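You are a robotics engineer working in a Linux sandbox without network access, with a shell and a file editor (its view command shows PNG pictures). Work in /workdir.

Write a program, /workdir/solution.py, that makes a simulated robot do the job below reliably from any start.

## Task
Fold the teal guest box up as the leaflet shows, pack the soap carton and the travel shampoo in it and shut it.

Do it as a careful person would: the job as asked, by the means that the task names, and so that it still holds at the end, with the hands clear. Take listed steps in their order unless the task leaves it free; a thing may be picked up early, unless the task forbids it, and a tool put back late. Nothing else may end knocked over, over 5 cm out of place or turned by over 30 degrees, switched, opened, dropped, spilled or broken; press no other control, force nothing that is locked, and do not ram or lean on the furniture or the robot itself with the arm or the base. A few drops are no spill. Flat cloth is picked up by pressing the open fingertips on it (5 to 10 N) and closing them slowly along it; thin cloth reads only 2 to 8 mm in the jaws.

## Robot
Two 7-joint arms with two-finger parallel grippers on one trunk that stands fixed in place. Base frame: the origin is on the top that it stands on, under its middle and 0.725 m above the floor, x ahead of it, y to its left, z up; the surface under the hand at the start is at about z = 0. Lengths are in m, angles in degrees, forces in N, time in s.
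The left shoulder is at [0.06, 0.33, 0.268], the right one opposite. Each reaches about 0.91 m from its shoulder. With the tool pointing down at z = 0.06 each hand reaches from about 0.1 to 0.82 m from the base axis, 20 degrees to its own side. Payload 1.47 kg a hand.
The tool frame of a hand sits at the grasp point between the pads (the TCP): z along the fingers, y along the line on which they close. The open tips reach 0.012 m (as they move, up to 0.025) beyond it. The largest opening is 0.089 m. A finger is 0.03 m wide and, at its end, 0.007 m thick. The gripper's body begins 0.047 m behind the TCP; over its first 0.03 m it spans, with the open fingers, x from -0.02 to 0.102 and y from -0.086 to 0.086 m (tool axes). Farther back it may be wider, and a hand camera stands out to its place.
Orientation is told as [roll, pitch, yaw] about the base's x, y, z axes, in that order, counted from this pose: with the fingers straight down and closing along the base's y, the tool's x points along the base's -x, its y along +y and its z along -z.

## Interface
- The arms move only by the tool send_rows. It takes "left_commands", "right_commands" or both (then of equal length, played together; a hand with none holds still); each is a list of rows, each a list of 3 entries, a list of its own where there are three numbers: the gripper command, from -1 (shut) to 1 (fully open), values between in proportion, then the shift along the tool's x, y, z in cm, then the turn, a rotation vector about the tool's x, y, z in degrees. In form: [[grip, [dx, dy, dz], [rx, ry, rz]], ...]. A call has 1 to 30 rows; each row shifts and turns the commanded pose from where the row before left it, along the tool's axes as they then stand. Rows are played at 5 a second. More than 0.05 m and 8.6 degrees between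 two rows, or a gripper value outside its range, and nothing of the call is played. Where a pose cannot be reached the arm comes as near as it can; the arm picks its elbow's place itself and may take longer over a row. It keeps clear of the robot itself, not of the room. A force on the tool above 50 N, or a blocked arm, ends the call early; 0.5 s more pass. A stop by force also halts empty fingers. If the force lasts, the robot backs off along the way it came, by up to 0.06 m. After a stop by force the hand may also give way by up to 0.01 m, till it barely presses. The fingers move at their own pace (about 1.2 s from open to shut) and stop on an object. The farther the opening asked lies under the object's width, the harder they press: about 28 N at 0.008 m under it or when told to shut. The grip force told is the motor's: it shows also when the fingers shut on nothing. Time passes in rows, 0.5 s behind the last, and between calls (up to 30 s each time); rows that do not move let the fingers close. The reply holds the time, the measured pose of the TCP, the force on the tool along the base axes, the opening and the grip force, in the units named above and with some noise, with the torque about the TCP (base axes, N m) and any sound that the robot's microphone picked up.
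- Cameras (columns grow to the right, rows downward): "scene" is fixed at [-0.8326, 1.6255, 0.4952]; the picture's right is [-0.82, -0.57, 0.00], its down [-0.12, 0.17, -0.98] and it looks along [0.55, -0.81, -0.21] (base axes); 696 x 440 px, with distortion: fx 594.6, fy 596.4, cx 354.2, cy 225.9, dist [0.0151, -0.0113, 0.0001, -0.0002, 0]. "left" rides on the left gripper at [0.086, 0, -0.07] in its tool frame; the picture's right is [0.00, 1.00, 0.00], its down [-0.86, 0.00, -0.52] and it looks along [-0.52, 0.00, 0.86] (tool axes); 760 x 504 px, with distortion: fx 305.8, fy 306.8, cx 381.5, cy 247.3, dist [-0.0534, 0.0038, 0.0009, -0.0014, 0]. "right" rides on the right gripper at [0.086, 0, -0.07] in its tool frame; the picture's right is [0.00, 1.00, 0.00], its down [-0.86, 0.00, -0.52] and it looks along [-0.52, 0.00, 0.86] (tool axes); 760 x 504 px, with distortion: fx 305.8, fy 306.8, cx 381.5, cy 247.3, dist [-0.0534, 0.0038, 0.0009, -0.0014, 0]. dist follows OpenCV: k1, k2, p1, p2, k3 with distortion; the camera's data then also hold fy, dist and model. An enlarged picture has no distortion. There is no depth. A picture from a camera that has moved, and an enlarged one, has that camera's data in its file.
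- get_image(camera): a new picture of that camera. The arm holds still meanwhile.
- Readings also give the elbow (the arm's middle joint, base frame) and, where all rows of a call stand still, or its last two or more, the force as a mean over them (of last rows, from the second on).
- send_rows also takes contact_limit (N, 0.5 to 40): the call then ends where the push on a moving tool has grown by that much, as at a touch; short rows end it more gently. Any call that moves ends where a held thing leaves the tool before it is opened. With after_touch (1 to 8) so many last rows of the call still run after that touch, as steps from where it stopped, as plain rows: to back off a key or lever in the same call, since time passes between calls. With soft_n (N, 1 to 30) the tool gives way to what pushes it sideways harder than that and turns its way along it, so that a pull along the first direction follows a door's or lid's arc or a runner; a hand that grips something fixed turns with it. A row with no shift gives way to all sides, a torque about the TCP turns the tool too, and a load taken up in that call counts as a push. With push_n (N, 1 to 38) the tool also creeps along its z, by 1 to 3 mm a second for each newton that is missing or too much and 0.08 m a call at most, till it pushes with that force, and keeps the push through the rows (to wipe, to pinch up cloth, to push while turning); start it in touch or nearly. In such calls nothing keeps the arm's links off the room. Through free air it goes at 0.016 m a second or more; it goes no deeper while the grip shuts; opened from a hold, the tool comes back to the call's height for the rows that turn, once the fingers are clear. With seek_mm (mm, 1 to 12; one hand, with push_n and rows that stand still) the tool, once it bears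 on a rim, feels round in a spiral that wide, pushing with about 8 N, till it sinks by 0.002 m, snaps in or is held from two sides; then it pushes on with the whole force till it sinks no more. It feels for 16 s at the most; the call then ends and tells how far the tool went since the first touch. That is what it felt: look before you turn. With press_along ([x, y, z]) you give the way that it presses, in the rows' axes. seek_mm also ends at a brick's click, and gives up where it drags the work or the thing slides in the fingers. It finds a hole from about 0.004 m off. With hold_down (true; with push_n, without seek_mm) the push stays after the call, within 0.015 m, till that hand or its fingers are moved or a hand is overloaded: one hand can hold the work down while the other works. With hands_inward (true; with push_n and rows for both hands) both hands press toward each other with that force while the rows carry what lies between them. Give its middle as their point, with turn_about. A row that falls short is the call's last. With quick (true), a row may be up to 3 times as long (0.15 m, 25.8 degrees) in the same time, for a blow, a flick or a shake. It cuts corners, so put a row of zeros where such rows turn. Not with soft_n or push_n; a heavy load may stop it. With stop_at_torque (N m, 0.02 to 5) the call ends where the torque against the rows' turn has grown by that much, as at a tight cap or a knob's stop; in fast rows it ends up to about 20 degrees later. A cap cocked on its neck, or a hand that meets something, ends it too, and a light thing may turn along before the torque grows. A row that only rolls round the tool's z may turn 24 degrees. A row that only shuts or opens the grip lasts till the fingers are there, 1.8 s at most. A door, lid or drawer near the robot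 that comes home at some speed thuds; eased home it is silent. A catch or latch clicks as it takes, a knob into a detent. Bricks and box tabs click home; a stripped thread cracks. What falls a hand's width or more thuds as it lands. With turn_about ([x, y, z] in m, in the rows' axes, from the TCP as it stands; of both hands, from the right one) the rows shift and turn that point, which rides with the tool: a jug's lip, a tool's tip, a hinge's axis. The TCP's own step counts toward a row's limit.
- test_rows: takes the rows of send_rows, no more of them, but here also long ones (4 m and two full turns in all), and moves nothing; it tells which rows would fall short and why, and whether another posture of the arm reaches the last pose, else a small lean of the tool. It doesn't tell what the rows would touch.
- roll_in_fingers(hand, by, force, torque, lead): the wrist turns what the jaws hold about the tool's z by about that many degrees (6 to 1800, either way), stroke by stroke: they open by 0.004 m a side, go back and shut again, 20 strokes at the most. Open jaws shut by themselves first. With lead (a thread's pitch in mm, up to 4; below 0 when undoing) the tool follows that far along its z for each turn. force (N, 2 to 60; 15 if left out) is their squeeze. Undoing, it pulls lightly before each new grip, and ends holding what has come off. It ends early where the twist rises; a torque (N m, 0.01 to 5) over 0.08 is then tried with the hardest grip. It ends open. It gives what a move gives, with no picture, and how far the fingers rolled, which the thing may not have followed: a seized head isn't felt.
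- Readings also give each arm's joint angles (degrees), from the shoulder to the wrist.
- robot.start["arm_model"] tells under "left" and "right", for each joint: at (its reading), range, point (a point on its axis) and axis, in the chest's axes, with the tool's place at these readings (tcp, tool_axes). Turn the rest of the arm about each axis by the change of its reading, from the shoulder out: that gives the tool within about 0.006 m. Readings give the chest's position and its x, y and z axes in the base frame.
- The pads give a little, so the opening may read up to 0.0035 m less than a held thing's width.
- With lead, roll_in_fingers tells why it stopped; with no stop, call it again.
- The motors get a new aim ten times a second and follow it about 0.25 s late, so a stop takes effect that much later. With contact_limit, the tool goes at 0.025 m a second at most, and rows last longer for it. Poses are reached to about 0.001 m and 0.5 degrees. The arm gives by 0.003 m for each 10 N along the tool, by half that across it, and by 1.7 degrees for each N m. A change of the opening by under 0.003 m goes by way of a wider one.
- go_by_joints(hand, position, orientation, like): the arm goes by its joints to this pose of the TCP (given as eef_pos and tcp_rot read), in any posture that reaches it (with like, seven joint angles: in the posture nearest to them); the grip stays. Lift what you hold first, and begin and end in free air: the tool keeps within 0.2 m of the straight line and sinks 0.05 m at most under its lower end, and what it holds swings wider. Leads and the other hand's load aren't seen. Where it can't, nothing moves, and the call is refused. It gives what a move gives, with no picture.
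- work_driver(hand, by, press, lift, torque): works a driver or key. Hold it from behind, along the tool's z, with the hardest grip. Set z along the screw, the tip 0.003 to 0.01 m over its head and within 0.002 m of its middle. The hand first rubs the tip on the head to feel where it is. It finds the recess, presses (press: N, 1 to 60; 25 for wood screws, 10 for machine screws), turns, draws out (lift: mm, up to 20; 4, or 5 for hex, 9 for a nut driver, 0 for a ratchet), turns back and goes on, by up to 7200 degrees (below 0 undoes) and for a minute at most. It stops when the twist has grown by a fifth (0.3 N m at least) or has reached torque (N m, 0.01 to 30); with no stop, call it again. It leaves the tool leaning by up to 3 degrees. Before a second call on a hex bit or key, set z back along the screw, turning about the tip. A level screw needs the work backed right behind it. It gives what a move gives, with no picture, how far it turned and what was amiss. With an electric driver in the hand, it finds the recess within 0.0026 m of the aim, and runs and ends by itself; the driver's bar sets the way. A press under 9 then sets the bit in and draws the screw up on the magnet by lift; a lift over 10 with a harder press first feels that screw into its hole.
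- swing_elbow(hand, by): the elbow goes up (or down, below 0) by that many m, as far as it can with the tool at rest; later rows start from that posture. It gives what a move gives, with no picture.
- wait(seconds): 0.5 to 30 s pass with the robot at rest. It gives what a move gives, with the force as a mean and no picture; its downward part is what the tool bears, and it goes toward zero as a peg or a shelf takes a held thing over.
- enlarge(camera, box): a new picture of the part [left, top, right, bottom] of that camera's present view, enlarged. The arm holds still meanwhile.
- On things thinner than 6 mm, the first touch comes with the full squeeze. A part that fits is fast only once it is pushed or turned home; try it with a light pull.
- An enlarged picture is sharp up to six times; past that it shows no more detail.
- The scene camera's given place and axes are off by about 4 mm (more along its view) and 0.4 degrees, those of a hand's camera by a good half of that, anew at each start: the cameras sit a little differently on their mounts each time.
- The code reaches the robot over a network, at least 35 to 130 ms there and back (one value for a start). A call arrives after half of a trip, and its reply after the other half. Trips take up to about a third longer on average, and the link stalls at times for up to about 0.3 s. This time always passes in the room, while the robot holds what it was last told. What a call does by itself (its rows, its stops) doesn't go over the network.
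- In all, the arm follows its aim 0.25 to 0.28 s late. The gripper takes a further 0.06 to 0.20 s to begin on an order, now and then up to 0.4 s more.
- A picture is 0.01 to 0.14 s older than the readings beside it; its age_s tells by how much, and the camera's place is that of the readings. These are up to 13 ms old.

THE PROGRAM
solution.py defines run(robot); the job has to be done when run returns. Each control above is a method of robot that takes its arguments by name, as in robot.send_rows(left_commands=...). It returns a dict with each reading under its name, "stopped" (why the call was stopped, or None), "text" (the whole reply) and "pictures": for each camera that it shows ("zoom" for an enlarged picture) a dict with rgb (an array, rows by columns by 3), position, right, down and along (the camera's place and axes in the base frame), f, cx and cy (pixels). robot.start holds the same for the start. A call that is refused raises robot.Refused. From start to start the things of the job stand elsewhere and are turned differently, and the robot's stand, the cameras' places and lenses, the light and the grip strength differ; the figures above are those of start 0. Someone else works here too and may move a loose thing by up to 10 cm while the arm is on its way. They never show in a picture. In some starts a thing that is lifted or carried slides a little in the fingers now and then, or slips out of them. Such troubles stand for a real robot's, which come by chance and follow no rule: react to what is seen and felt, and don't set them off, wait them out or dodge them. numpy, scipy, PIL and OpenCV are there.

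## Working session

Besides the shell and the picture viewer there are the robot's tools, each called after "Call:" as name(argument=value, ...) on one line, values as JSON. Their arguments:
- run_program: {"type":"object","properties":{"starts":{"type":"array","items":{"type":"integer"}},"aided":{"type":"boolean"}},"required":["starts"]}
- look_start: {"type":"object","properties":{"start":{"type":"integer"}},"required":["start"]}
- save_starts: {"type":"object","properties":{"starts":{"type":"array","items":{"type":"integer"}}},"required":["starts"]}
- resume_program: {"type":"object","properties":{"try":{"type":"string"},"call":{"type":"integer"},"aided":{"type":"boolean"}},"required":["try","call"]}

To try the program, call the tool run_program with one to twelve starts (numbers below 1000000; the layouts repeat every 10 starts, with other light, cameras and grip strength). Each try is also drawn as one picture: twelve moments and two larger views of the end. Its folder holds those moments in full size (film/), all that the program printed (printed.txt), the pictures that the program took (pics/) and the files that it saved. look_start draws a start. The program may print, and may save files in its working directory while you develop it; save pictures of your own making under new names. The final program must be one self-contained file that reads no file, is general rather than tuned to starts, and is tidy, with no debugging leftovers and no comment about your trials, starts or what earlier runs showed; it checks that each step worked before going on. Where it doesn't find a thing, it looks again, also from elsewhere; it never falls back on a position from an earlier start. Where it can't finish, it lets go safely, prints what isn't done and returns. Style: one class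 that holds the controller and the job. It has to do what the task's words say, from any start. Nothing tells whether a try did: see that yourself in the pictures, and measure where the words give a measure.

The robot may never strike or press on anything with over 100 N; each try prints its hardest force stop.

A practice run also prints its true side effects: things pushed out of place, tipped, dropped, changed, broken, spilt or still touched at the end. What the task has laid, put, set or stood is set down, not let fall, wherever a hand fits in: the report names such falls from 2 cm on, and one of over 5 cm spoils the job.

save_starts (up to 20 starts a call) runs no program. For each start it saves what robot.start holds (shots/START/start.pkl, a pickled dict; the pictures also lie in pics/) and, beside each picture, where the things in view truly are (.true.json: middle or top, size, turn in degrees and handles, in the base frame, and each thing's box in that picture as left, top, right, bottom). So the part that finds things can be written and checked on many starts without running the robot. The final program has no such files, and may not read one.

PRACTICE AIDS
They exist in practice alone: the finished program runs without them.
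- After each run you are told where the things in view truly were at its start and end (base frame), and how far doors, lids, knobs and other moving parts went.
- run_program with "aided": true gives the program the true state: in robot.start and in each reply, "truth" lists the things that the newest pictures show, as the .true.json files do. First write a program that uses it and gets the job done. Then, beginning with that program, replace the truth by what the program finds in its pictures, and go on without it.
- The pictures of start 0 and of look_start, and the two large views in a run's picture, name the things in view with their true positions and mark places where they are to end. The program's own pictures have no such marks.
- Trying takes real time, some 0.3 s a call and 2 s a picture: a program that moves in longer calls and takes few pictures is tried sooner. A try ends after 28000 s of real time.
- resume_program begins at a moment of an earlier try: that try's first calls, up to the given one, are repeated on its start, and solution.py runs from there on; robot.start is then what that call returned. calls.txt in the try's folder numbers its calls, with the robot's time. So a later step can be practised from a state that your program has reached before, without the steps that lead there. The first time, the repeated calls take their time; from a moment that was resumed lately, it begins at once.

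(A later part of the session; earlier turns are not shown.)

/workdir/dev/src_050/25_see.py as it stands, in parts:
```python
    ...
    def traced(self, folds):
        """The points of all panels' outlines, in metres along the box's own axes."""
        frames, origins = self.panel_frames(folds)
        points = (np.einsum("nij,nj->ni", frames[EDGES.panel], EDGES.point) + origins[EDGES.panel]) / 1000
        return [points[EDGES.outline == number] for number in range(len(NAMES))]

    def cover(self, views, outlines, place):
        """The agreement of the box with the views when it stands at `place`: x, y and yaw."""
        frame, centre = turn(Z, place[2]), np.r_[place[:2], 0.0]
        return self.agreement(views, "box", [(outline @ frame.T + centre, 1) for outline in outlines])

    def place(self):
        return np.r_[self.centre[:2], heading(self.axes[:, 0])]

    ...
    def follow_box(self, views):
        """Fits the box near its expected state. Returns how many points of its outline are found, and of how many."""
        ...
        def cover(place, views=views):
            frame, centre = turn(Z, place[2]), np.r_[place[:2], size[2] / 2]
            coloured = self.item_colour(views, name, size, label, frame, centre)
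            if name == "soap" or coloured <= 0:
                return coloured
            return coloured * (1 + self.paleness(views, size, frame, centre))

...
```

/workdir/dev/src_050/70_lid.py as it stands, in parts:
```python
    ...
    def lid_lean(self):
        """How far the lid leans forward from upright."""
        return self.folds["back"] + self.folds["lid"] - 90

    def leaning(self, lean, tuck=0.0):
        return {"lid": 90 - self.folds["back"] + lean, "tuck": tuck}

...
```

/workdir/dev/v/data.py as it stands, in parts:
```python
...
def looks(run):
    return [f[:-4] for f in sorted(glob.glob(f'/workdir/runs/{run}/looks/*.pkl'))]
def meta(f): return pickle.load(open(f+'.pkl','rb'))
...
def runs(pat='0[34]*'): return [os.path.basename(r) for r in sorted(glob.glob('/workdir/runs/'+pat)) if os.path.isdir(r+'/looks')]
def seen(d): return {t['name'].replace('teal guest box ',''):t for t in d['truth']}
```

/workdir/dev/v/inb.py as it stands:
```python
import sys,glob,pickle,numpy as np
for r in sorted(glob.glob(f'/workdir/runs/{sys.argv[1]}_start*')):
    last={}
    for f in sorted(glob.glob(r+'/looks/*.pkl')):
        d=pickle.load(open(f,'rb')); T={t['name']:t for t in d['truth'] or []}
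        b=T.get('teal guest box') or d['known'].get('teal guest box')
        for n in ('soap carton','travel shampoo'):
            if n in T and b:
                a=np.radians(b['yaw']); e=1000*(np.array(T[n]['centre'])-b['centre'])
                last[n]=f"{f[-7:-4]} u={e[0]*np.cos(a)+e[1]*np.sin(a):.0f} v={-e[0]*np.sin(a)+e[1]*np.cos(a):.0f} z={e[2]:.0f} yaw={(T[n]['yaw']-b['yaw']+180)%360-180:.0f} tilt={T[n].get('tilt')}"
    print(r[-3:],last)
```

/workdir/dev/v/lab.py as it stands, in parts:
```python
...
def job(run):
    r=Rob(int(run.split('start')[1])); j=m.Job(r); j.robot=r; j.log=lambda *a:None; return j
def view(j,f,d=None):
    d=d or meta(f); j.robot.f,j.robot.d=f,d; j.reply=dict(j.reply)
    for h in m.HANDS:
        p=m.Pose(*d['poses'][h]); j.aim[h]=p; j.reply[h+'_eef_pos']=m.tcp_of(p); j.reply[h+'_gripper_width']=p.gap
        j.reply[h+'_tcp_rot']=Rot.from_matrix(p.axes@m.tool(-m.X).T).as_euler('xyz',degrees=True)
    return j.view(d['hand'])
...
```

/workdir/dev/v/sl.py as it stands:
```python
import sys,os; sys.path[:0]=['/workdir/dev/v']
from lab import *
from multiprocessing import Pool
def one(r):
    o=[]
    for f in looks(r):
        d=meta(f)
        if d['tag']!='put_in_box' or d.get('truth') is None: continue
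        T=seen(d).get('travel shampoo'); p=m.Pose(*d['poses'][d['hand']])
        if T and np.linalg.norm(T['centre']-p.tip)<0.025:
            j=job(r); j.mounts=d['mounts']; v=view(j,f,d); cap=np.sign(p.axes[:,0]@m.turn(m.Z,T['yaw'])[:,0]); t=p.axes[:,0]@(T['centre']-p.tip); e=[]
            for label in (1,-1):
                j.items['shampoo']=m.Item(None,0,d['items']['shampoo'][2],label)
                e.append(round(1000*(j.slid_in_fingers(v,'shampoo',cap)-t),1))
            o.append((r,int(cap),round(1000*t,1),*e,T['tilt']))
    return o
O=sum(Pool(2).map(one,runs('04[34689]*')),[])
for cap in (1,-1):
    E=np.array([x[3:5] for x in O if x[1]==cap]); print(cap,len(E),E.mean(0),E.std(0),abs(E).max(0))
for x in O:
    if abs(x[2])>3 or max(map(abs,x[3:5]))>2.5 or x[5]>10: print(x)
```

```bash
cd /workdir; ls runs/050_start706 runs/049_start604; for s in 706 710 708; do echo == $s; tail -22 runs/050_start$s/log.txt | cut -c1-210; done
```

```text
runs/049_start604:
calls.txt
film
film.png
log.txt
looks
pics
printed.txt
solution.py

runs/050_start706:
calls.txt
film
film.png
log.txt
looks
pics
printed.txt
solution.py
== 706
   (426) ok 63/66(67) err 0.4 1.1 0.4  
[427 746s] shut_lid<repeat<close_box r p=[ 0.274 -0.187  0.035] b=[ -0.4 -76.9  34.6] e=[-0.4  0.5 -0.5]/0 F=[-0.3, 0.4, -0.2] w=60.0 j=[ 40 -25 -26 176  41  26  64] 
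   <route left [0.001]
[428 748s] by_joints<travel<shut_lid l p=[0.257 0.034 0.23 ] b=[ -0.2 144.6 229.8] e=[-0.2  0.3 -0.2]/0 F=[0.0, 0.4, -0.5] w=79.9 j=[  7 -43  37 146  39  65  27] 
[429 749s] travel<shut_lid<repeat l p=[0.257 0.034 0.132] b=[  0.1 143.9 132.4] e=[ 0.1 -0.4  0.5]/0 F=[0.2, -0.5, 0.3] w=79.9 j=[  8 -33  46 156  47  46  22] 
[430 752s] shut_lid<repeat<close_box l p=[ 0.266 -0.079  0.072] b=[-0.2 30.7 71.9] e=[-0.2  0.6  0.5]/0 F=[0.6, 1.3, 1.2] w=80.3 j=[ 16   6  47 144 118  13 -49] 
[431 754s] shut_lid<repeat<close_box r p=[ 0.279 -0.228  0.128] b=[   1.8 -119.1  127.9] e=[ 0.7  0.2 -0. ]/0 F=[0.7, -0.1, 0.2] w=60.0 j=[ 15 -46 -17 171  19  56  78] 
   <432> shut_lid: box=[0.268, -0.111, 0.001] yaw=4.0 tilt=0 BW=88 LBE=90 LIW=91 LLWg=90 LOW=90 LWT=88 L=59 RBE=90 RIW=91 RLWg=91 RWT=88 TF=52
   (432) ok 57/60(66) err 0.3 0.8 0.3  
[433 759s] shut_lid<repeat<close_box r p=[ 0.273 -0.172  0.072] b=[ -0.1 -62.3  72.4] e=[ 0.  -0.9  0.9]/0 F=[0.8, -0.5, 0.3] w=60.0 j=[ 31 -34 -15 176  34  35  76] 
[434 760s] shut_lid<repeat<close_box l p=[ 0.267 -0.083  0.068] b=[ 0.5 27.1 67.9] e=[0.4 1.  1.3]/0 F=[1.7, 2.7, 3.1] w=80.8 O=[ 0 -2 -2] j=[ 14   9  55 144  84   2 -13] 
[435 762s] shut_lid<repeat<close_box r p=[ 0.278 -0.229  0.128] b=[   1.3 -118.9  127.8] e=[-0.1 -0.  -0.1]/0 F=[-0.8, 0.3, -0.6] w=60.0 j=[ 15 -47 -18 171  18  56  78] 
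[436 766s] shut_lid<repeat<close_box l p=[ 0.269 -0.09   0.052] b=[ 2.  20.2 52.3] e=[2.  0.  2.5]/0 F=[0.9, 0.4, 4.7] w=81.9 j=[ 43  11  19 136  -1  25  67] 
[437 767s] shut_lid<repeat<close_box l p=[ 0.267 -0.088  0.058] b=[ 0.3 21.9 58.1] e=[  0.5  -2.3 -11.7]/1 F=[-1.1, 0.8, 3.7] w=81.6 j=[ 43  10  19 137   0  25  66] row 3 (left hand): the held thing left the to
[438 768s] shut_lid<repeat<close_box l p=[ 0.267 -0.084  0.067] b=[ 0.6 25.9 67.3] e=[ 0.5  1.7 -2.5]/0 F=[-0.7, 1.9, 1.7] w=80.7 j=[ 43   8  20 137   1  28  65] 
[439 770s] rise<shut_lid<repeat l p=[ 0.264 -0.087  0.158] b=[ -2.   23.6 157.8] e=[-2.  -0.8 -2.2]/1 F=[-0.6, -0.4, -0.9] w=79.8 j=[ 42  -2  21 131   6  44  63] 
[440 770s] by_joints<true_up<rise l p=[ 0.267 -0.086  0.16 ] b=[  0.2  24.5 159.8] e=[ 0.2  0.2 -0.2]/0 F=[-0.3, -0.3, 0.1] w=79.8 j=[ 42  -3  20 132   6  44  62] 
   <441> shut_lid: box=[0.27, -0.116, 0.001] yaw=6.0 tilt=0 BW=88 FW=88 LBE=90 LFE=90 LIW=91 LLWg=90 LWT=88 L=75 RBE=90 RLWg=91 RWT=88 TF=97
   (441) ok 69/85(84) err -0.2 0.7 -0.2 LI+19 TU-13 
   <441> DONE shut the lid
[442 772s] hands_off<do l p=[ 0.287 -0.046  0.161] b=[ 24.6  67.6 161.1] e=[0.8 0.3 1.3]/0 F=[-0.4, 0.0, -0.1] w=79.8 j=[ 39  -8  17 136   9  44  55] 
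[442 772s] hands_off<do r p=[ 0.306 -0.269  0.127] b=[  20.2 -156.8  127.2] e=[ 0.3 -0.9 -0.5]/0 F=[0.1, 0.4, -0.1] w=60.0 j=[ 13 -38 -24 165  16  57  70] 
== 710
[480 844s] rise<travel<shut_lid r p=[0.265 0.09  0.229] b=[  1.1  37.9 229.3] e=[-0.3  1.6 -0.7]/0 F=[0.5, -0.1, -1.4] w=79.6 j=[ 42  -8  20 124   7  55  62] 
[481 845s] by_joints<true_up<rise r p=[0.265 0.089 0.23 ] b=[  1.1  39.4 230.3] e=[-0.4  0.1  0.3]/0 F=[-0.1, -0.4, 0.4] w=79.6 j=[ 42  -8  20 124   8  56  62] 
   <route right [0.001]
[482 848s] by_joints<travel<shut_lid r p=[0.266 0.096 0.23 ] b=[  0.1  31.7 230.2] e=[-0.1 -0.4  0.2]/0 F=[0.1, -0.5, 0.3] w=79.6 j=[ 17 -26  41 145  70  35  10] 
[483 849s] travel<shut_lid<repeat r p=[0.267 0.097 0.072] b=[ 0.  31.1 71.9] e=[0.  0.1 0.8]/0 F=[1.1, -0.4, -1.0] w=79.6 j=[ 21   9  44 140 118  10 -49] 
[484 852s] shut_lid<repeat<close_box r p=[0.267 0.096 0.071] b=[-0.3 31.6 71.3] e=[ 0.2 -0.2 -0. ]/0 F=[-0.8, -0.1, -1.1] w=79.6 j=[ 21   9  44 141 119  11 -51] 
[485 855s] shut_lid<repeat<close_box l p=[0.277 0.245 0.129] b=[  -1.2 -117.6  129. ] e=[ 1.  -0.6  1. ]/0 F=[-0.2, 0.1, 0.3] w=60.0 j=[  1 -46  -7 170  26  62  68] 
   <486> shut_lid: box=[0.268, 0.129, 0.001] yaw=177.0 tilt=0 BW=88 LBE=90 LIW=91 LLWg=90 LOW=90 LWT=89 L=75 RBE=90 RIW=93 RLWg=91 ROW=90 RWT=86 TF=98
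   (486) ok 47/50(72) err -0.4 1.0 -0.4 TU-24 
[487 859s] shut_lid<repeat<close_box l p=[0.274 0.189 0.074] b=[ -1.6 -61.1  74. ] e=[1.7 1.8 2.6]/0 F=[0.6, 5.7, 1.9] w=60.3 j=[ 16 -35  -2 175  41  42  68] 
[488 861s] shut_lid<repeat<close_box r p=[0.266 0.098 0.064] b=[ 0.8 30.3 64.4] e=[-1.  -2.  -2.1]/0 F=[1.3, -3.8, -1.5] w=80.1 O=[0 3 3] j=[ 21  11  48 142  79   2  -8] 
[489 863s] shut_lid<repeat<close_box l p=[0.276 0.245 0.129] b=[  -0.3 -117.7  128.6] e=[-0.1 -0.3  0.6]/0 F=[-0.5, 0.1, -0.8] w=59.9 j=[  1 -46  -7 171  26  62  69] 
[490 866s] shut_lid<repeat<close_box r p=[0.269 0.107 0.054] b=[-2.1 20.8 54.4] e=[2.2 1.5 4.8]/1 F=[-0.1, 1.0, 5.6] w=82.4 j=[ 52  13  12 133   2  26  64] 
[491 867s] shut_lid<repeat<close_box r p=[0.269 0.107 0.058] b=[-1.6 21.4 58. ] e=[  1.9   4.9 -11.6]/1 F=[-1.8, 0.2, 4.3] w=81.3 j=[ 52  12  12 134   2  26  64] row 3 (right hand): the held thing left the tool
[492 868s] shut_lid<repeat<close_box r p=[0.267 0.1   0.068] b=[ 0.  27.8 68.2] e=[-0.1 -1.4 -1.5]/0 F=[-0.9, -1.6, 1.7] w=80.3 j=[ 52  10  12 134   2  28  64] 
[493 870s] rise<shut_lid<repeat r p=[0.267 0.099 0.158] b=[ -0.6  29.3 158.5] e=[ 0.4 -2.9 -1.5]/0 F=[0.4, 0.8, -0.5] w=79.1 j=[ 50  -1  13 129   5  44  63] 
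[494 870s] by_joints<true_up<rise r p=[0.267 0.101 0.16 ] b=[ -0.1  26.7 159.9] e=[ 0.1 -0.2 -0.1]/0 F=[-0.5, 0.1, -0.1] w=79.1 j=[ 50   0  13 129   5  44  63] 
   <495> shut_lid: box=[0.268, 0.133, 0.001] yaw=177.0 tilt=0 BW=89 FW=88 LBE=90 LFE=90 LIW=91 LLWg=90 LWT=89 L=74 RBE=90 RIW=93 RLWg=90 RWT=86 TF=98
   (495) ok 65/85(86) err -0.6 1.3 -0.1 LI+22 TU-14 
   <495> DONE shut the lid
[496 872s] hands_off<do l p=[0.301 0.285 0.129] b=[ -24.2 -154.7  128.8] e=[-0.3 -0.5  0.2]/0 F=[0.0, 0.5, -0.5] w=59.9 j=[ -2 -36 -12 165  23  61  62] 
[496 872s] hands_off<do r p=[0.288 0.061 0.16 ] b=[-22.9  69.7 159.6] e=[ 0.1 -0.7 -0.3]/0 F=[-0.4, 0.4, -0.8] w=79.1 j=[ 48  -5  10 134   7  44  57] 
== 708
   <444> DONE crease the lid's flaps
[445 786s] rise<travel<shut_lid r p=[ 0.217 -0.175  0.121] b=[-58.1 -59.9 120.6] e=[0.2 0.6 0.6]/0 F=[0.2, 0.0, -0.7] w=30.0 j=[ 31 -52  14 170  13  61  30] 
[446 789s] travel<shut_lid<repeat r p=[ 0.279 -0.228  0.129] b=[  -0.3 -117.7  128.6] e=[-0.3  0.6  0.6]/0 F=[-0.2, 0.3, -0.5] w=60.1 j=[  0 -45  -1 170  31  61  68] 
   <447> check_box<shut_lid: box=[0.269, -0.111, 0.001] yaw=4.0 tilt=0 FW=88 LIW=90 LLWg=90 LOW=90 LWT=89 L=-10 RFE=90 RIW=91 RLWg=91 ROW=90 RWT=88 TF=52
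   (447) ok 62/67(71) err 0.3 0.4 0.6  
[448 792s] shut_lid<repeat<close_box r p=[ 0.275 -0.187  0.035] b=[  0.1 -77.   35.5] e=[0.1 0.1 0.3]/0 F=[-0.5, -0.3, 0.6] w=60.1 j=[ 17 -22   1 174  56  34  55] 
[449 794s] travel<shut_lid<repeat l p=[0.257 0.032 0.132] b=[ -1.1 143.3 132.1] e=[-1.1  0.3 -0.3]/0 F=[0.2, 0.3, 0.0] w=79.6 j=[  8 -33  46 156  48  45  23] 
[450 797s] shut_lid<repeat<close_box l p=[ 0.267 -0.08   0.072] b=[ 0.2 31.2 72. ] e=[0.1 1.7 0.6]/0 F=[0.7, 0.4, 1.4] w=79.6 j=[ 14   6  49 144 119  13 -50] 
[451 800s] shut_lid<repeat<close_box r p=[ 0.279 -0.23   0.129] b=[   0.2 -119.5  128.9] e=[-0.1 -0.8  0.9]/0 F=[1.8, -0.1, -0.3] w=60.1 j=[  1 -45  -2 170  30  61  69] 
   <452> shut_lid: box=[0.269, -0.111, 0.001] yaw=4.0 tilt=0 BW=88 LBE=90 LIW=90 LLWg=90 LWT=89 L=59 RBE=90 RIW=91 RLWg=91 ROW=90 RWT=88 TF=52
   (452) ok 51/58(69) err 0.2 0.4 0.6  
[453 804s] shut_lid<repeat<close_box r p=[ 0.274 -0.173  0.072] b=[  0.2 -62.5  71.8] e=[ 0.3 -0.5  0.3]/0 F=[0.3, -1.1, 1.0] w=60.1 j=[ 15 -32   4 174  48  42  66] 
[454 806s] shut_lid<repeat<close_box l p=[ 0.268 -0.084  0.068] b=[ 0.5 26.6 67.5] e=[0.4 1.  0.9]/0 F=[0.7, 2.5, 3.4] w=80.4 j=[ 15   9  54 144  83   3 -11] 
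[455 808s] shut_lid<repeat<close_box r p=[ 0.278 -0.229  0.128] b=[  -0.4 -118.4  128.3] e=[-0.7  0.4  0.3]/0 F=[0.3, -0.7, 0.6] w=60.1 j=[  0 -44  -2 170  31  61  68] 
[456 811s] shut_lid<repeat<close_box l p=[ 0.268 -0.091  0.051] b=[ 0.1 20.  50.9] e=[0.1 0.3 1.1]/0 F=[-0.6, 0.5, 2.6] w=79.7 j=[ 44  12  18 136   0  25  66] 
[457 812s] shut_lid<repeat<close_box l p=[ 0.267 -0.087  0.07 ] b=[-0.1 24.  70.1] e=[-0.1  0.2  0.3]/0 F=[-0.1, -0.6, 0.6] w=79.7 j=[ 44   8  19 136   2  28  65] 
[458 813s] rise<shut_lid<repeat l p=[ 0.268 -0.085  0.16 ] b=[  0.6  25.2 159.7] e=[ 0.5  1.5 -0.3]/0 F=[-0.2, 0.0, -1.1] w=79.7 j=[ 42  -3  19 132   6  44  62] 
   <459> shut_lid: box=[0.269, -0.114, 0.001] yaw=4.0 tilt=0 BW=88 FW=88 LBE=90 LIW=90 LLWg=90 LWT=89 L=94 RBE=90 RIW=91 RLWg=91 RWT=88 TF=85
   (459) ok 82/85(86) err 1.2 -0.0 0.8  
   <459> DONE shut the lid
[460 815s] hands_off<do l p=[ 0.287 -0.046  0.16 ] b=[ 22.1  65.9 159.6] e=[-0.3 -0.9 -0.1]/0 F=[-0.3, -0.2, -0.1] w=79.7 j=[ 40  -8  16 136   9  44  55] 
[460 815s] hands_off<do r p=[ 0.304 -0.269  0.128] b=[  20.8 -157.1  128.3] e=[ 0.4 -0.1  0.4]/0 F=[-0.6, -0.8, 0.2] w=60.1 j=[ -3 -36  -7 164  27  61  62] 
```

```bash
cd /workdir; for s in 701 703 705; do echo == $s; awk '/FORCED DROP shampoo/{f=1} f' runs/050_start$s/log.txt | grep -B5 -A1 "finger came" | cut -c1-210; done; echo; awk '/FORCED DROP shampoo/{f=1} f' runs/050_start702/log.txt | grep -E "pick<|<pick|MISHAP|put_in|bring_over" | cut -c1-200; python3 dev/v/inb.py 050
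```

```text
== 701
   <item shampoo [  0.311   0.049 299.178] 0.022 -1 merit 1469 of 1824
   <item shampoo [ 0.29   0.    16.816] 0.042 1 merit 2727 of 3196
   <item shampoo [ 0.289 -0.    17.222] 0.042 -1 merit 1976 of 2315
[384 676s] pick<pack_one<repeat r p=[0.29  0.    0.056] b=[-29.1   3.2  56.3] e=[-0.4  0.3  0.3]/0 F=[0.3, 0.8, -0.5] w=51.8 j=[ 13   3  42 142  -3  36  41] 
[385 679s] pick<pack_one<repeat r p=[0.29  0.    0.026] b=[-29.2   2.9  25.7] e=[-0.1  0.1 14.7]/0 F=[1.2, 0.0, 2.1] w=51.8 j=[ 14   9  40 143 -11  30  46] row 8 (right hand): touch
   <385> MISHAP a finger came down on the shampoo
[386 680s] rise<hands_off<repeat l p=[0.289 0.25  0.219] b=[220.8  -1.2 219. ] e=[-1.   0.4  0. ]/0 F=[-0.5, 0.9, -0.2] w=89.0 j=[  3 -50  13 155  10  74  99] 
== 703
   <item shampoo [ 0.289  0.018 -1.188] 0.022 -1 merit 1359 of 1577
   <item shampoo [0.286 0.015 1.897] 0.042 1 merit 3272 of 3362
   <item shampoo [  0.286   0.016 361.308] 0.042 -1 merit 2251 of 2327
[428 728s] pick<pack_one<repeat l p=[0.284 0.016 0.056] b=[34.5  2.  55.9] e=[-1.5  0.4 -0.1]/0 F=[-0.1, 0.3, -0.4] w=51.5 j=[  8   0  47 145   1  35  56] 
[429 731s] pick<pack_one<repeat l p=[0.286 0.015 0.018] b=[33.8  0.8 17.9] e=[-0.4 -0.4  6.9]/0 F=[0.2, 0.4, 0.1] w=51.5 j=[  9   8  44 146 -12  28  65] row 9 (left hand): touch
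   <429> MISHAP a finger came down on the shampoo
[430 733s] rise<hands_off<repeat l p=[0.284 0.014 0.217] b=[ 33.3   2.2 216.7] e=[-1.4 -0.4  1.7]/0 F=[-0.2, -1.2, 1.0] w=51.5 j=[ 11 -22  39 132  15  66  44] 
== 705
   <item shampoo [ 0.314 -0.033 56.234] 0.022 -1 merit 653 of 1669
   <item shampoo [  0.292   0.004 176.16 ] 0.042 1 merit 3233 of 3563
   <item shampoo [  0.294   0.005 177.28 ] 0.042 -1 merit 762 of 806
[460 764s] pick<pack_one<repeat l p=[0.29  0.004 0.056] b=[32.9  5.6 56.3] e=[-1.6 -0.1  0.3]/0 F=[-0.9, -0.4, 0.4] w=52.2 j=[ 10   2  44 143  -3  36  53] 
[461 766s] pick<pack_one<repeat l p=[0.291 0.005 0.018] b=[33.4  4.9 17.7] e=[-0.9  0.3  6.7]/0 F=[-0.9, 1.2, 2.8] w=52.2 j=[ 12  10  41 144 -14  29  60] row 9 (left hand): touch
   <461> MISHAP a finger came down on the shampoo
[462 768s] rise<hands_off<repeat l p=[0.29  0.003 0.223] b=[ 31.7   5.7 223.3] e=[-0.9 -1.7  0.5]/0 F=[0.4, 0.0, -0.5] w=52.2 j=[ 12 -18  39 128  12  67  40] 

[434 715s] rise<travel<bring_over l p=[0.29  0.343 0.091] b=[319.1   0.1  90.9] e=[ 0.6 -1.4  1. ]/0 F=[1.0, 0.5, -0.4] w=42.4 j=[ 25 -48 -33 170 -29  56 -71] 
[436 718s] travel<bring_over<bring_over l p=[0.292 0.098 0.09 ] b=[73.3  1.5 90.5] e=[-0.5 -0.7  0.6]/0 F=[-0.5, -1.0, -0.4] w=42.4 j=[ 35 -17  10 155   4  42  39] 
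[437 720s] set_gap<bring_over<put_in_box l p=[0.293 0.098 0.09 ] b=[73.5  0.6 89.9] e=[ 0.4 -0.5  0. ]/0 F=[1.0, 0.0, -0.3] w=48.5 j=[ 35 -17  10 155   4  42  39] 
[438 721s] set_gap<bring_over<put_in_box l p=[0.292 0.098 0.089] b=[73.6  0.8 89.1] e=[ 0.2 -0.4 -0.8]/0 F=[-0.4, 0.2, -0.7] w=32.5 j=[ 35 -17  10 155   4  42  39] 
[439 722s] travel<bring_over<bring_over l p=[0.293 0.06  0.089] b=[35.9  0.6 89.1] e=[ 0.9  1.9 -0.8]/0 F=[0.5, 0.9, -0.1] w=32.5 j=[ 36 -11  14 149   4  42  47] 
   <439> MISHAP the shampoo has slipped from the fingers
   <pick shampoo left 1 0
[453 745s] travel<pick<pack_one l p=[0.292 0.065 0.091] b=[39.8  2.7 91.1] e=[ 0.5 -0.9  0.1]/0 F=[0.8, -0.2, 0.3] w=51.6 j=[ 30 -13  19 151   6  42  44] 
   <454> check_item<pick: box=[0.294, 0.025, 0.001] yaw=91.0 tilt=0 BW=88 FW=85 LIW=92 LOW=90 LWT=89 L=-38 RBE=90 RFE=90 RIW=91 ROW=90 RWT=88
[455 747s] pick<pack_one<repeat l p=[0.289 0.067 0.056] b=[41.5  5.6 55.9] e=[-1.1  0.5 -0.1]/0 F=[-1.0, 0.0, -0.5] w=51.6 j=[ 30  -8  20 153   5  34  46] 
[456 749s] pick<pack_one<repeat l p=[0.29  0.065 0.014] b=[39.8  4.1 13.5] e=[ 0.4 -1.3  2.5]/0 F=[-0.4, -1.2, 3.5] w=51.6 j=[ 29   1  20 154  -2  25  51] 
[457 751s] set_gap<pick<pack_one l p=[0.289 0.067 0.01 ] b=[41.2  4.8 10.3] e=[-0.3  0.2 -0.7]/0 F=[0.0, 0.0, 0.1] w=41.8 j=[ 29   1  20 154  -2  25  51] 
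[458 752s] pick<pack_one<repeat l p=[0.289 0.066 0.061] b=[40.4  5.3 60.9] e=[-0.8 -0.6 -0.1]/0 F=[-0.2, 0.8, -0.9] w=41.8 j=[ 30  -9  20 152   5  36  46] 
[459 753s] rise<travel<bring_over l p=[0.288 0.067 0.089] b=[41.1  5.8 89.3] e=[-1.3  0.1 -0.6]/0 F=[0.4, 0.0, 0.1] w=41.3 j=[ 30 -13  20 151   6  42  45] 
[460 754s] travel<bring_over<bring_over l p=[0.292 0.06  0.089] b=[34.2  2.2 89.5] e=[-0.7  0.2 -0.4]/0 F=[0.6, 0.1, 0.1] w=32.3 j=[ 30 -12  20 149   6  42  46] row 1 (left hand): the held thing left 
[461 755s] travel<bring_over<bring_over l p=[0.293 0.059 0.09 ] b=[33.6  1.5 90.3] e=[ 0.  -0.4  0.4]/0 F=[0.1, 0.3, 0.2] w=32.3 j=[ 30 -12  20 149   6  42  46] 
   <461> MISHAP the shampoo has slipped from the fingers
   <pick shampoo left 1 0
[474 776s] travel<pick<pack_one l p=[0.292 0.071 0.091] b=[45.4  2.3 90.8] e=[-0.6 -0.7 -0.2]/0 F=[0.3, 0.7, 1.0] w=52.1 j=[ 22 -14  27 151  10  42  44] 
   <475> check_item<pick: box=[0.294, 0.025, 0.001] yaw=91.0 tilt=0 BW=88 FW=85 LIW=92 LOW=90 LWT=89 L=-38 RBE=90 RFE=90 RIW=91 ROW=90 RWT=88
[476 778s] pick<pack_one<repeat l p=[0.291 0.072 0.056] b=[46.   3.  55.8] e=[ 0.5 -0.7 -0.2]/0 F=[-0.1, 0.8, 0.2] w=52.1 j=[ 21  -8  28 153   7  34  46] 
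[477 779s] pick<pack_one<repeat l p=[0.291 0.071 0.051] b=[45.8  2.9 50.5] e=[ 0.5 -0.9 39.5]/0 F=[-0.4, -0.5, 0.4] w=51.6 j=[ 21  -7  28 153   6  33  47] row 3 (left hand): touch
   <477> MISHAP a finger came down on the shampoo
700 {'soap carton': '441 u=28 v=0 z=13 yaw=90 tilt=0', 'travel shampoo': '441 u=-55 v=1 z=12 yaw=-88 tilt=0'}
701 {'soap carton': '459 u=28 v=0 z=13 yaw=90 tilt=0', 'travel shampoo': '459 u=-29 v=2 z=12 yaw=-74 tilt=0'}
702 {'soap carton': '549 u=-30 v=2 z=13 yaw=91 tilt=0', 'travel shampoo': '549 u=47 v=1 z=12 yaw=-88 tilt=180'}
703 {'soap carton': '504 u=-29 v=1 z=13 yaw=91 tilt=0', 'travel shampoo': '504 u=35 v=-0 z=12 yaw=-85 tilt=0'}
704 {'soap carton': '475 u=32 v=1 z=13 yaw=90 tilt=0', 'travel shampoo': '475 u=-36 v=-2 z=12 yaw=-90 tilt=180'}
705 {'soap carton': '540 u=-29 v=-1 z=13 yaw=-91 tilt=0', 'travel shampoo': '533 u=33 v=4 z=12 yaw=88 tilt=0'}
706 {'soap carton': '441 u=57 v=16 z=13 yaw=90 tilt=0', 'travel shampoo': '441 u=-34 v=-0 z=12 yaw=-90 tilt=0'}
707 {'soap carton': '432 u=-33 v=2 z=13 yaw=-90 tilt=0', 'travel shampoo': '432 u=35 v=-1 z=12 yaw=90 tilt=180'}
708 {'soap carton': '459 u=47 v=-1 z=13 yaw=-81 tilt=0', 'travel shampoo': '459 u=-33 v=-1 z=12 yaw=-89 tilt=180'}
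709 {'soap carton': '401 u=29 v=1 z=13 yaw=-89 tilt=0', 'travel shampoo': '401 u=6 v=-13 z=46 yaw=-98 tilt=12'}
710 {'soap carton': '495 u=57 v=8 z=13 yaw=90 tilt=0', 'travel shampoo': '495 u=-32 v=-3 z=12 yaw=-86 tilt=0'}
714 {'soap carton': '442 u=48 v=1 z=13 yaw=98 tilt=0', 'travel shampoo': '434 u=-57 v=2 z=22 yaw=-82 tilt=90'}
```

```bash
cd /workdir; cat dev/sheet.py | head -40; ls dev/v; python3 - <<'EOF'
import cv2,numpy as np
a=[cv2.imread(f'runs/050_start{s}/looks/{n}.png') for s,n in ((706,441),(708,459))]
cv2.imwrite('/tmp/a.png',np.hstack(a))
EOF
```

```text
"""sheet.py RUN out.png n1 n2 ... : hand-camera looks side by side"""
import sys,cv2,numpy as np,pickle
run=sys.argv[1]; ims=[]
for n in sys.argv[3:]:
    r,n=(n.split(':') if ':' in n else (run,n))
    im=cv2.imread(f'/workdir/runs/{r}/looks/{int(n):03d}.png'); d=pickle.load(open(f'/workdir/runs/{r}/looks/{int(n):03d}.pkl','rb'))
    cv2.putText(im,f"{r[4:]} {n} {d['tag']} {d['hand']}",(5,20),0,0.6,(0,0,255),2); ims.append(im)
c=2 if len(ims)<=4 else 3
while len(ims)%c: ims.append(0*ims[0])
s=np.vstack([np.hstack(ims[i:i+c]) for i in range(0,len(ims),c)])
if s.shape[1]>1600: s=cv2.resize(s,None,fx=1600/s.shape[1],fy=1600/s.shape[1],interpolation=cv2.INTER_AREA)
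cv2.imwrite(sys.argv[2],s)
acc.py
bad.py
cases.py
data.py
dog.py
ev.py
grid.py
hand.py
inb.py
it0.py
it1.py
it10.py
it2.py
it3.py
it4.py
it5.py
it6.py
it7.py
it8.py
it9.py
lab.py
mv.py
ov.py
ov2.py
reach.py
reach2.py
show.py
sl.py
so.py
sp.py
surv.py
syn.py
t2.py
t3.py
track.py
```

View /tmp/a.png

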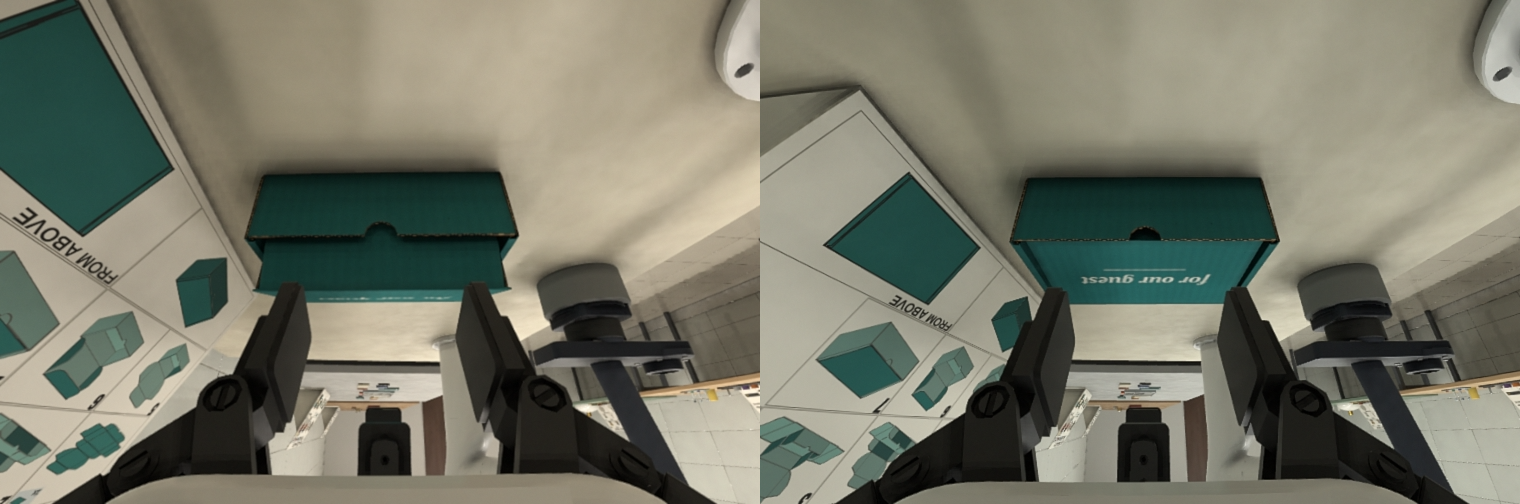

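```bash
cd /workdir; cat dev/v/data.py | head -60; grep -n "" dev/v/sl.py | head -30
```

```text
import pickle,glob,cv2,numpy as np,os
def looks(run):
    return [f[:-4] for f in sorted(glob.glob(f'/workdir/runs/{run}/looks/*.pkl'))]
def meta(f): return pickle.load(open(f+'.pkl','rb'))
def rgb(f): return cv2.imread(f+'.png')[...,::-1].copy()
def runs(pat='0[34]*'): return [os.path.basename(r) for r in sorted(glob.glob('/workdir/runs/'+pat)) if os.path.isdir(r+'/looks')]
def seen(d): return {t['name'].replace('teal guest box ',''):t for t in d['truth']}
1:import sys,os; sys.path[:0]=['/workdir/dev/v']
2:from lab import *
3:from multiprocessing import Pool
4:def one(r):
5:    o=[]
6:    for f in looks(r):
7:        d=meta(f)
8:        if d['tag']!='put_in_box' or d.get('truth') is None: continue
9:        T=seen(d).get('travel shampoo'); p=m.Pose(*d['poses'][d['hand']])
10:        if T and np.linalg.norm(T['centre']-p.tip)<0.025:
11:            j=job(r); j.mounts=d['mounts']; v=view(j,f,d); cap=np.sign(p.axes[:,0]@m.turn(m.Z,T['yaw'])[:,0]); t=p.axes[:,0]@(T['centre']-p.tip); e=[]
12:            for label in (1,-1):
13:                j.items['shampoo']=m.Item(None,0,d['items']['shampoo'][2],label)
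14:                e.append(round(1000*(j.slid_in_fingers(v,'shampoo',cap)-t),1))
15:            o.append((r,int(cap),round(1000*t,1),*e,T['tilt']))
16:    return o
17:O=sum(Pool(2).map(one,runs('04[34689]*')),[])
18:for cap in (1,-1):
19:    E=np.array([x[3:5] for x in O if x[1]==cap]); print(cap,len(E),E.mean(0),E.std(0),abs(E).max(0))
20:for x in O:
21:    if abs(x[2])>3 or max(map(abs,x[3:5]))>2.5 or x[5]>10: print(x)
```

```bash
cd /workdir; cat dev/v/lab.py; cat > dev/v/lid.py <<'EOF'
import sys,os; sys.path[:0]=['/workdir/dev/v']
from lab import *
from multiprocessing import Pool
def one(r):
    o=[]
    for f in looks(r):
        d=meta(f)
        if d['tag']!='shut_lid' or d['folds']['lid']+d['folds']['back']-90<85: continue
        j=job(r); v=view(j,f,d); res=[]
        for lean,tuck in ((92,84),(83,91),(73,98),(64,104)):
            j.mounts=d['mounts']; j.centre=d['centre']; j.axes=d['axes']; j.folds=dict(d['folds']); j.locked=d['locked']
            j.folds.update(j.leaning(lean,tuck)); j.last_seen=dict(j.folds)
            a,b=j.follow_box([v]); res.append(f'{a}/{b} {j.lid_lean():.0f} {j.cover([v],j.traced(j.folds),j.place()):.0f}')
        T=seen(d) if d.get('truth') else {}
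        o.append((r,os.path.basename(f),T.get('lid',{}).get('now'),*res))
    return o
for x in sum(Pool(2).map(one,runs('0[45][0689]*')),[]): print(*x,sep=' | ')
EOF
python3 dev/v/lid.py 2>&1 | tail -70
```

```text
import sys,types,time; sys.path[:0]=['/workdir/dev/v','/workdir/dev']
from data import *
from scipy.spatial.transform import Rotation as Rot
cv2.setNumThreads(1)
np.set_printoptions(precision=1,suppress=True,linewidth=220)
m=types.ModuleType('sol'); exec(compile(open('/workdir/solution.py').read(),'solution.py','exec'),m.__dict__)
NAMES={'front wall':'front','back wall':'back','lid':'lid','tuck flap':'tuck'}
for w,s in(('left',-1),('right',1)):
    for a,b in(('front ear',)*2,('back ear',)*2,('outer wall','outer'),('wall top','rim'),('inner wall','inner'),('lid wing','wing')): NAMES[w+' '+a]=(b,s)
def short(k): return k[0].upper()+k[1] if isinstance(k,str) else ''.join(w[0] for w in k[0].split())+'+-'[k[1]<0]
class Rob:
    Refused=Exception
    def __init__(s,start): s.start=pickle.load(open(f'/workdir/shots/{start%10}/start.pkl','rb'))
    def get_image(s,camera): return {'text':'','pictures':{camera:dict(s.d['cam'],rgb=rgb(s.f))}}
def job(run):
    r=Rob(int(run.split('start')[1])); j=m.Job(r); j.robot=r; j.log=lambda *a:None; return j
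def view(j,f,d=None):
    d=d or meta(f); j.robot.f,j.robot.d=f,d; j.reply=dict(j.reply)
    for h in m.HANDS:
        p=m.Pose(*d['poses'][h]); j.aim[h]=p; j.reply[h+'_eef_pos']=m.tcp_of(p); j.reply[h+'_gripper_width']=p.gap
        j.reply[h+'_tcp_rot']=Rot.from_matrix(p.axes@m.tool(-m.X).T).as_euler('xyz',degrees=True)
    return j.view(d['hand'])
def truth(d):
    K=d['known']; t=K['teal guest box']; folds=dict.fromkeys(m.BLANK,0.0); folds.update({k:K[n]['now'] for n,k in NAMES.items() if n in K})
    yaw=t['yaw']; S=seen(d)
    return np.r_[t['centre'][:2],yaw],folds,{k for n,k in NAMES.items() if n in S}
def set_truth(j,d):
    p,j.folds,_=truth(d); j.set_frame(p,p[2])
def overlay(j,f,v,zoom=2,reach=6):
    d=meta(f); c=d['cam']; im=cv2.undistort(rgb(f),v.lens,np.array(c['dist']))[...,::-1].copy()
    im[v.hidden]=(im[v.hidden]*0.7+[60,0,40]).astype(np.uint8)
    im=cv2.resize(im,None,fx=zoom,fy=zoom,interpolation=cv2.INTER_CUBIC); got={}
    def tr(fr,ev,arg):
        if fr.f_code.co_name=='match_edges':
            def loc(fr,ev,arg):
                if ev=='return': got.update(fr.f_locals)
                return loc
            return loc
    sys.settrace(tr); off=j.match_edges(v,reach)[0]; sys.settrace(None)
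    for p,a,o,s in zip(got['pixels'],got['across'],off,got['outermost']):
        q=tuple(np.int32(((p+.5)*zoom-.5)*16))
        cv2.circle(im,q,24,(0,0,255) if np.isnan(o) else (0,255,255) if s else (255,0,255),-1,cv2.LINE_AA,4)
        if not np.isnan(o): cv2.line(im,q,tuple(np.int32(((p+a*o*4+.5)*zoom-.5)*16)),(255,255,255),1,cv2.LINE_AA,4)
    cv2.putText(im,f.split('/')[-3]+' '+f[-3:]+' '+d['tag'],(5,22),0,0.7,(0,0,255),2)
    return im
def sheet(ims,c=2,out='/tmp/a.png',W=1600):
    while len(ims)%c: ims.append(0*ims[0])
    s=np.vstack([np.hstack(ims[i:i+c]) for i in range(0,len(ims),c)])
    if s.shape[1]>W: s=cv2.resize(s,None,fx=W/s.shape[1],fy=W/s.shape[1],interpolation=cv2.INTER_AREA)
    cv2.imwrite(out,s)
multiprocessing.pool.RemoteTraceback: 
"""
Traceback (most recent call last):
  File "/workdir/dev/v/lid.py", line 11, in one
    j.mounts=d['mounts']; j.centre=d['centre']; j.axes=d['axes']; j.folds=dict(d['folds']); j.locked=d['locked']
             ~^^^^^^^^^^
KeyError: 'mounts'
"""

The above exception was the direct cause of the following exception:

Traceback (most recent call last):
  File "/workdir/dev/v/lid.py", line 17, in <module>
    for x in sum(Pool(2).map(one,runs('0[45][0689]*')),[]): print(*x,sep=' | ')
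                 ~~~~~~~~~~~^^^^^^^^^^^^^^^^^^^^^^^^^^
KeyError: 'mounts'
```

```bash
cd /workdir; sed -i "s/runs('0\[45\]\[0689\]\*')/runs('04[689]*')+runs('050*')/" dev/v/lid.py; python3 dev/v/lid.py 2>&1 | tail -70
```

```text
046_start400 | 515 | 95.5 | 78/80 93 1776 | 76/78 84 1773 | 42/49 73 1721 | 42/63 64 1501
046_start403 | 468 | 93.3 | 81/83 92 1622 | 79/81 84 1619 | 43/50 73 1565 | 44/61 64 1388
046_start405 | 434 | 94.7 | 83/86 92 1626 | 80/84 83 1623 | 46/53 73 1574 | 59/69 69 1557
046_start407 | 434 | 93.5 | 82/87 92 1634 | 78/83 84 1624 | 44/50 73 1566 | 45/63 64 1384
046_start408 | 478 | 96.4 | 76/79 93 1565 | 74/77 84 1561 | 43/48 73 1490 | 43/62 64 1349
046_start415 | 475 | 96.2 | 81/85 93 1634 | 80/83 84 1631 | 44/51 73 1572 | 58/65 69 1538
046_start417 | 409 | 96.3 | 83/87 93 1579 | 82/86 84 1576 | 46/52 73 1522 | 46/64 65 1335
046_start425 | 462 | 97.1 | 80/83 92 1694 | 79/82 84 1692 | 46/52 73 1642 | 46/67 64 1468
046_start427 | 403 | 94.2 | 84/87 92 1567 | 81/84 84 1564 | 47/53 73 1515 | 48/68 64 1347
046_start437 | 436 | 94.6 | 84/87 93 1644 | 81/84 84 1641 | 47/54 73 1594 | 48/67 64 1384
048_start500 | 473 | 95.6 | 81/84 93 1726 | 79/82 84 1723 | 45/52 73 1676 | 59/67 69 1659
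048_start501 | 381 | 94.1 | 68/70 93 1668 | 82/84 84 1663 | 46/53 73 1607 | 46/65 64 1422
048_start502 | 390 | 94.2 | 80/83 92 1572 | 78/81 83 1570 | 42/48 73 1517 | 42/63 64 1344
048_start503 | 526 | 94.2 | 82/85 93 1692 | 78/81 84 1690 | 45/51 73 1635 | 45/63 65 1477
048_start504 | 447 | 94.0 | 83/85 93 1693 | 79/81 84 1691 | 44/51 73 1636 | 46/66 64 1425
048_start505 | 454 | 94.4 | 83/87 93 1670 | 78/82 84 1663 | 45/52 73 1609 | 46/65 64 1391
048_start506 | 454 | 94.7 | 83/85 93 1643 | 82/84 84 1639 | 46/53 73 1588 | 46/66 64 1414
048_start507 | 452 | 94.7 | 81/83 93 1724 | 78/80 84 1722 | 43/50 73 1670 | 44/64 64 1489
048_start508 | 493 | 94.3 | 82/85 92 1661 | 79/82 84 1658 | 45/52 73 1599 | 47/65 64 1440
048_start509 | 405 | 96.8 | 71/74 93 1622 | 69/72 83 1622 | 36/44 73 1576 | 34/56 64 1398
048_start511 | 371 | 96.7 | 82/84 92 1726 | 79/81 84 1727 | 44/50 73 1674 | 44/63 64 1445
048_start514 | 438 | 94.8 | 84/86 92 1609 | 82/85 83 1608 | 45/51 73 1558 | 46/65 64 1382
049_start600 | 402 | 94.4 | 82/84 92 1733 | 81/83 83 1738 | 42/48 73 1683 | 44/66 64 1452
049_start601 | 410 | 94.3 | 65/68 93 1656 | 77/80 83 1650 | 43/50 73 1582 | 57/65 69 1568
049_start602 | 389 | 94.4 | 82/85 93 1650 | 80/82 84 1648 | 45/52 73 1598 | 46/65 64 1389
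049_start603 | 477 | 93.8 | 80/82 93 1669 | 73/75 84 1668 | 43/49 73 1615 | 43/62 64 1394
049_start605 | 408 | 94.4 | 70/73 93 1621 | 67/70 84 1617 | 33/40 73 1565 | 33/51 64 1360
049_start606 | 417 | 94.3 | 70/73 93 1715 | 71/73 84 1713 | 34/40 73 1661 | 34/54 64 1441
049_start607 | 423 | 96.8 | 84/86 93 1605 | 81/84 84 1603 | 46/53 73 1549 | 46/63 65 1374
049_start608 | 431 | 94.5 | 81/84 93 1687 | 77/80 84 1689 | 43/50 73 1627 | 45/65 64 1441
049_start609 | 433 | 97.7 | 69/73 92 1713 | 66/69 84 1711 | 34/40 73 1663 | 34/54 64 1454
049_start614 | 417 | 94.0 | 83/85 92 1651 | 79/81 84 1649 | 43/51 73 1597 | 44/63 64 1404
049_start615 | 413 | 94.0 | 81/84 92 1766 | 75/78 84 1763 | 40/47 73 1705 | 41/60 64 1476
050_start700 | 441 | 94.4 | 81/86 92 1646 | 80/84 84 1644 | 45/52 73 1594 | 46/67 65 1419
050_start701 | 459 | 94.1 | 81/84 92 1636 | 79/83 84 1637 | 48/56 73 1592 | 48/72 65 1439
050_start702 | 549 | 94.4 | 79/82 93 1703 | 75/78 84 1701 | 43/50 73 1649 | 44/62 64 1431
050_start703 | 504 | 94.4 | 82/85 92 1694 | 80/83 84 1693 | 44/50 73 1647 | 45/64 64 1427
050_start704 | 475 | 94.5 | 80/84 93 1717 | 76/80 84 1730 | 43/49 73 1679 | 44/66 64 1486
050_start705 | 540 | 94.0 | 83/86 92 1627 | 80/83 84 1625 | 47/55 73 1571 | 47/70 65 1393
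050_start706 | 441 | 75.2 | 69/85 92 1773 | 52/55 72 1806 | 51/54 72 1804 | 49/70 65 1623
050_start707 | 432 | 97.8 | 80/82 93 1654 | 77/79 84 1654 | 44/50 73 1603 | 44/65 64 1395
050_start708 | 459 | 94.1 | 82/85 93 1682 | 79/82 84 1679 | 43/50 73 1624 | 44/67 64 1431
050_start710 | 476 | 74.7 | 62/85 92 1890 | 47/49 72 1927 | 46/48 72 1928 | 56/63 68 1895
050_start710 | 495 | 74.4 | 65/85 93 1723 | 50/52 72 1754 | 49/51 72 1750 | 58/65 69 1739
050_start714 | 442 | 95.4 | 82/84 93 1626 | 79/81 84 1624 | 46/52 73 1568 | 46/65 64 1351
```

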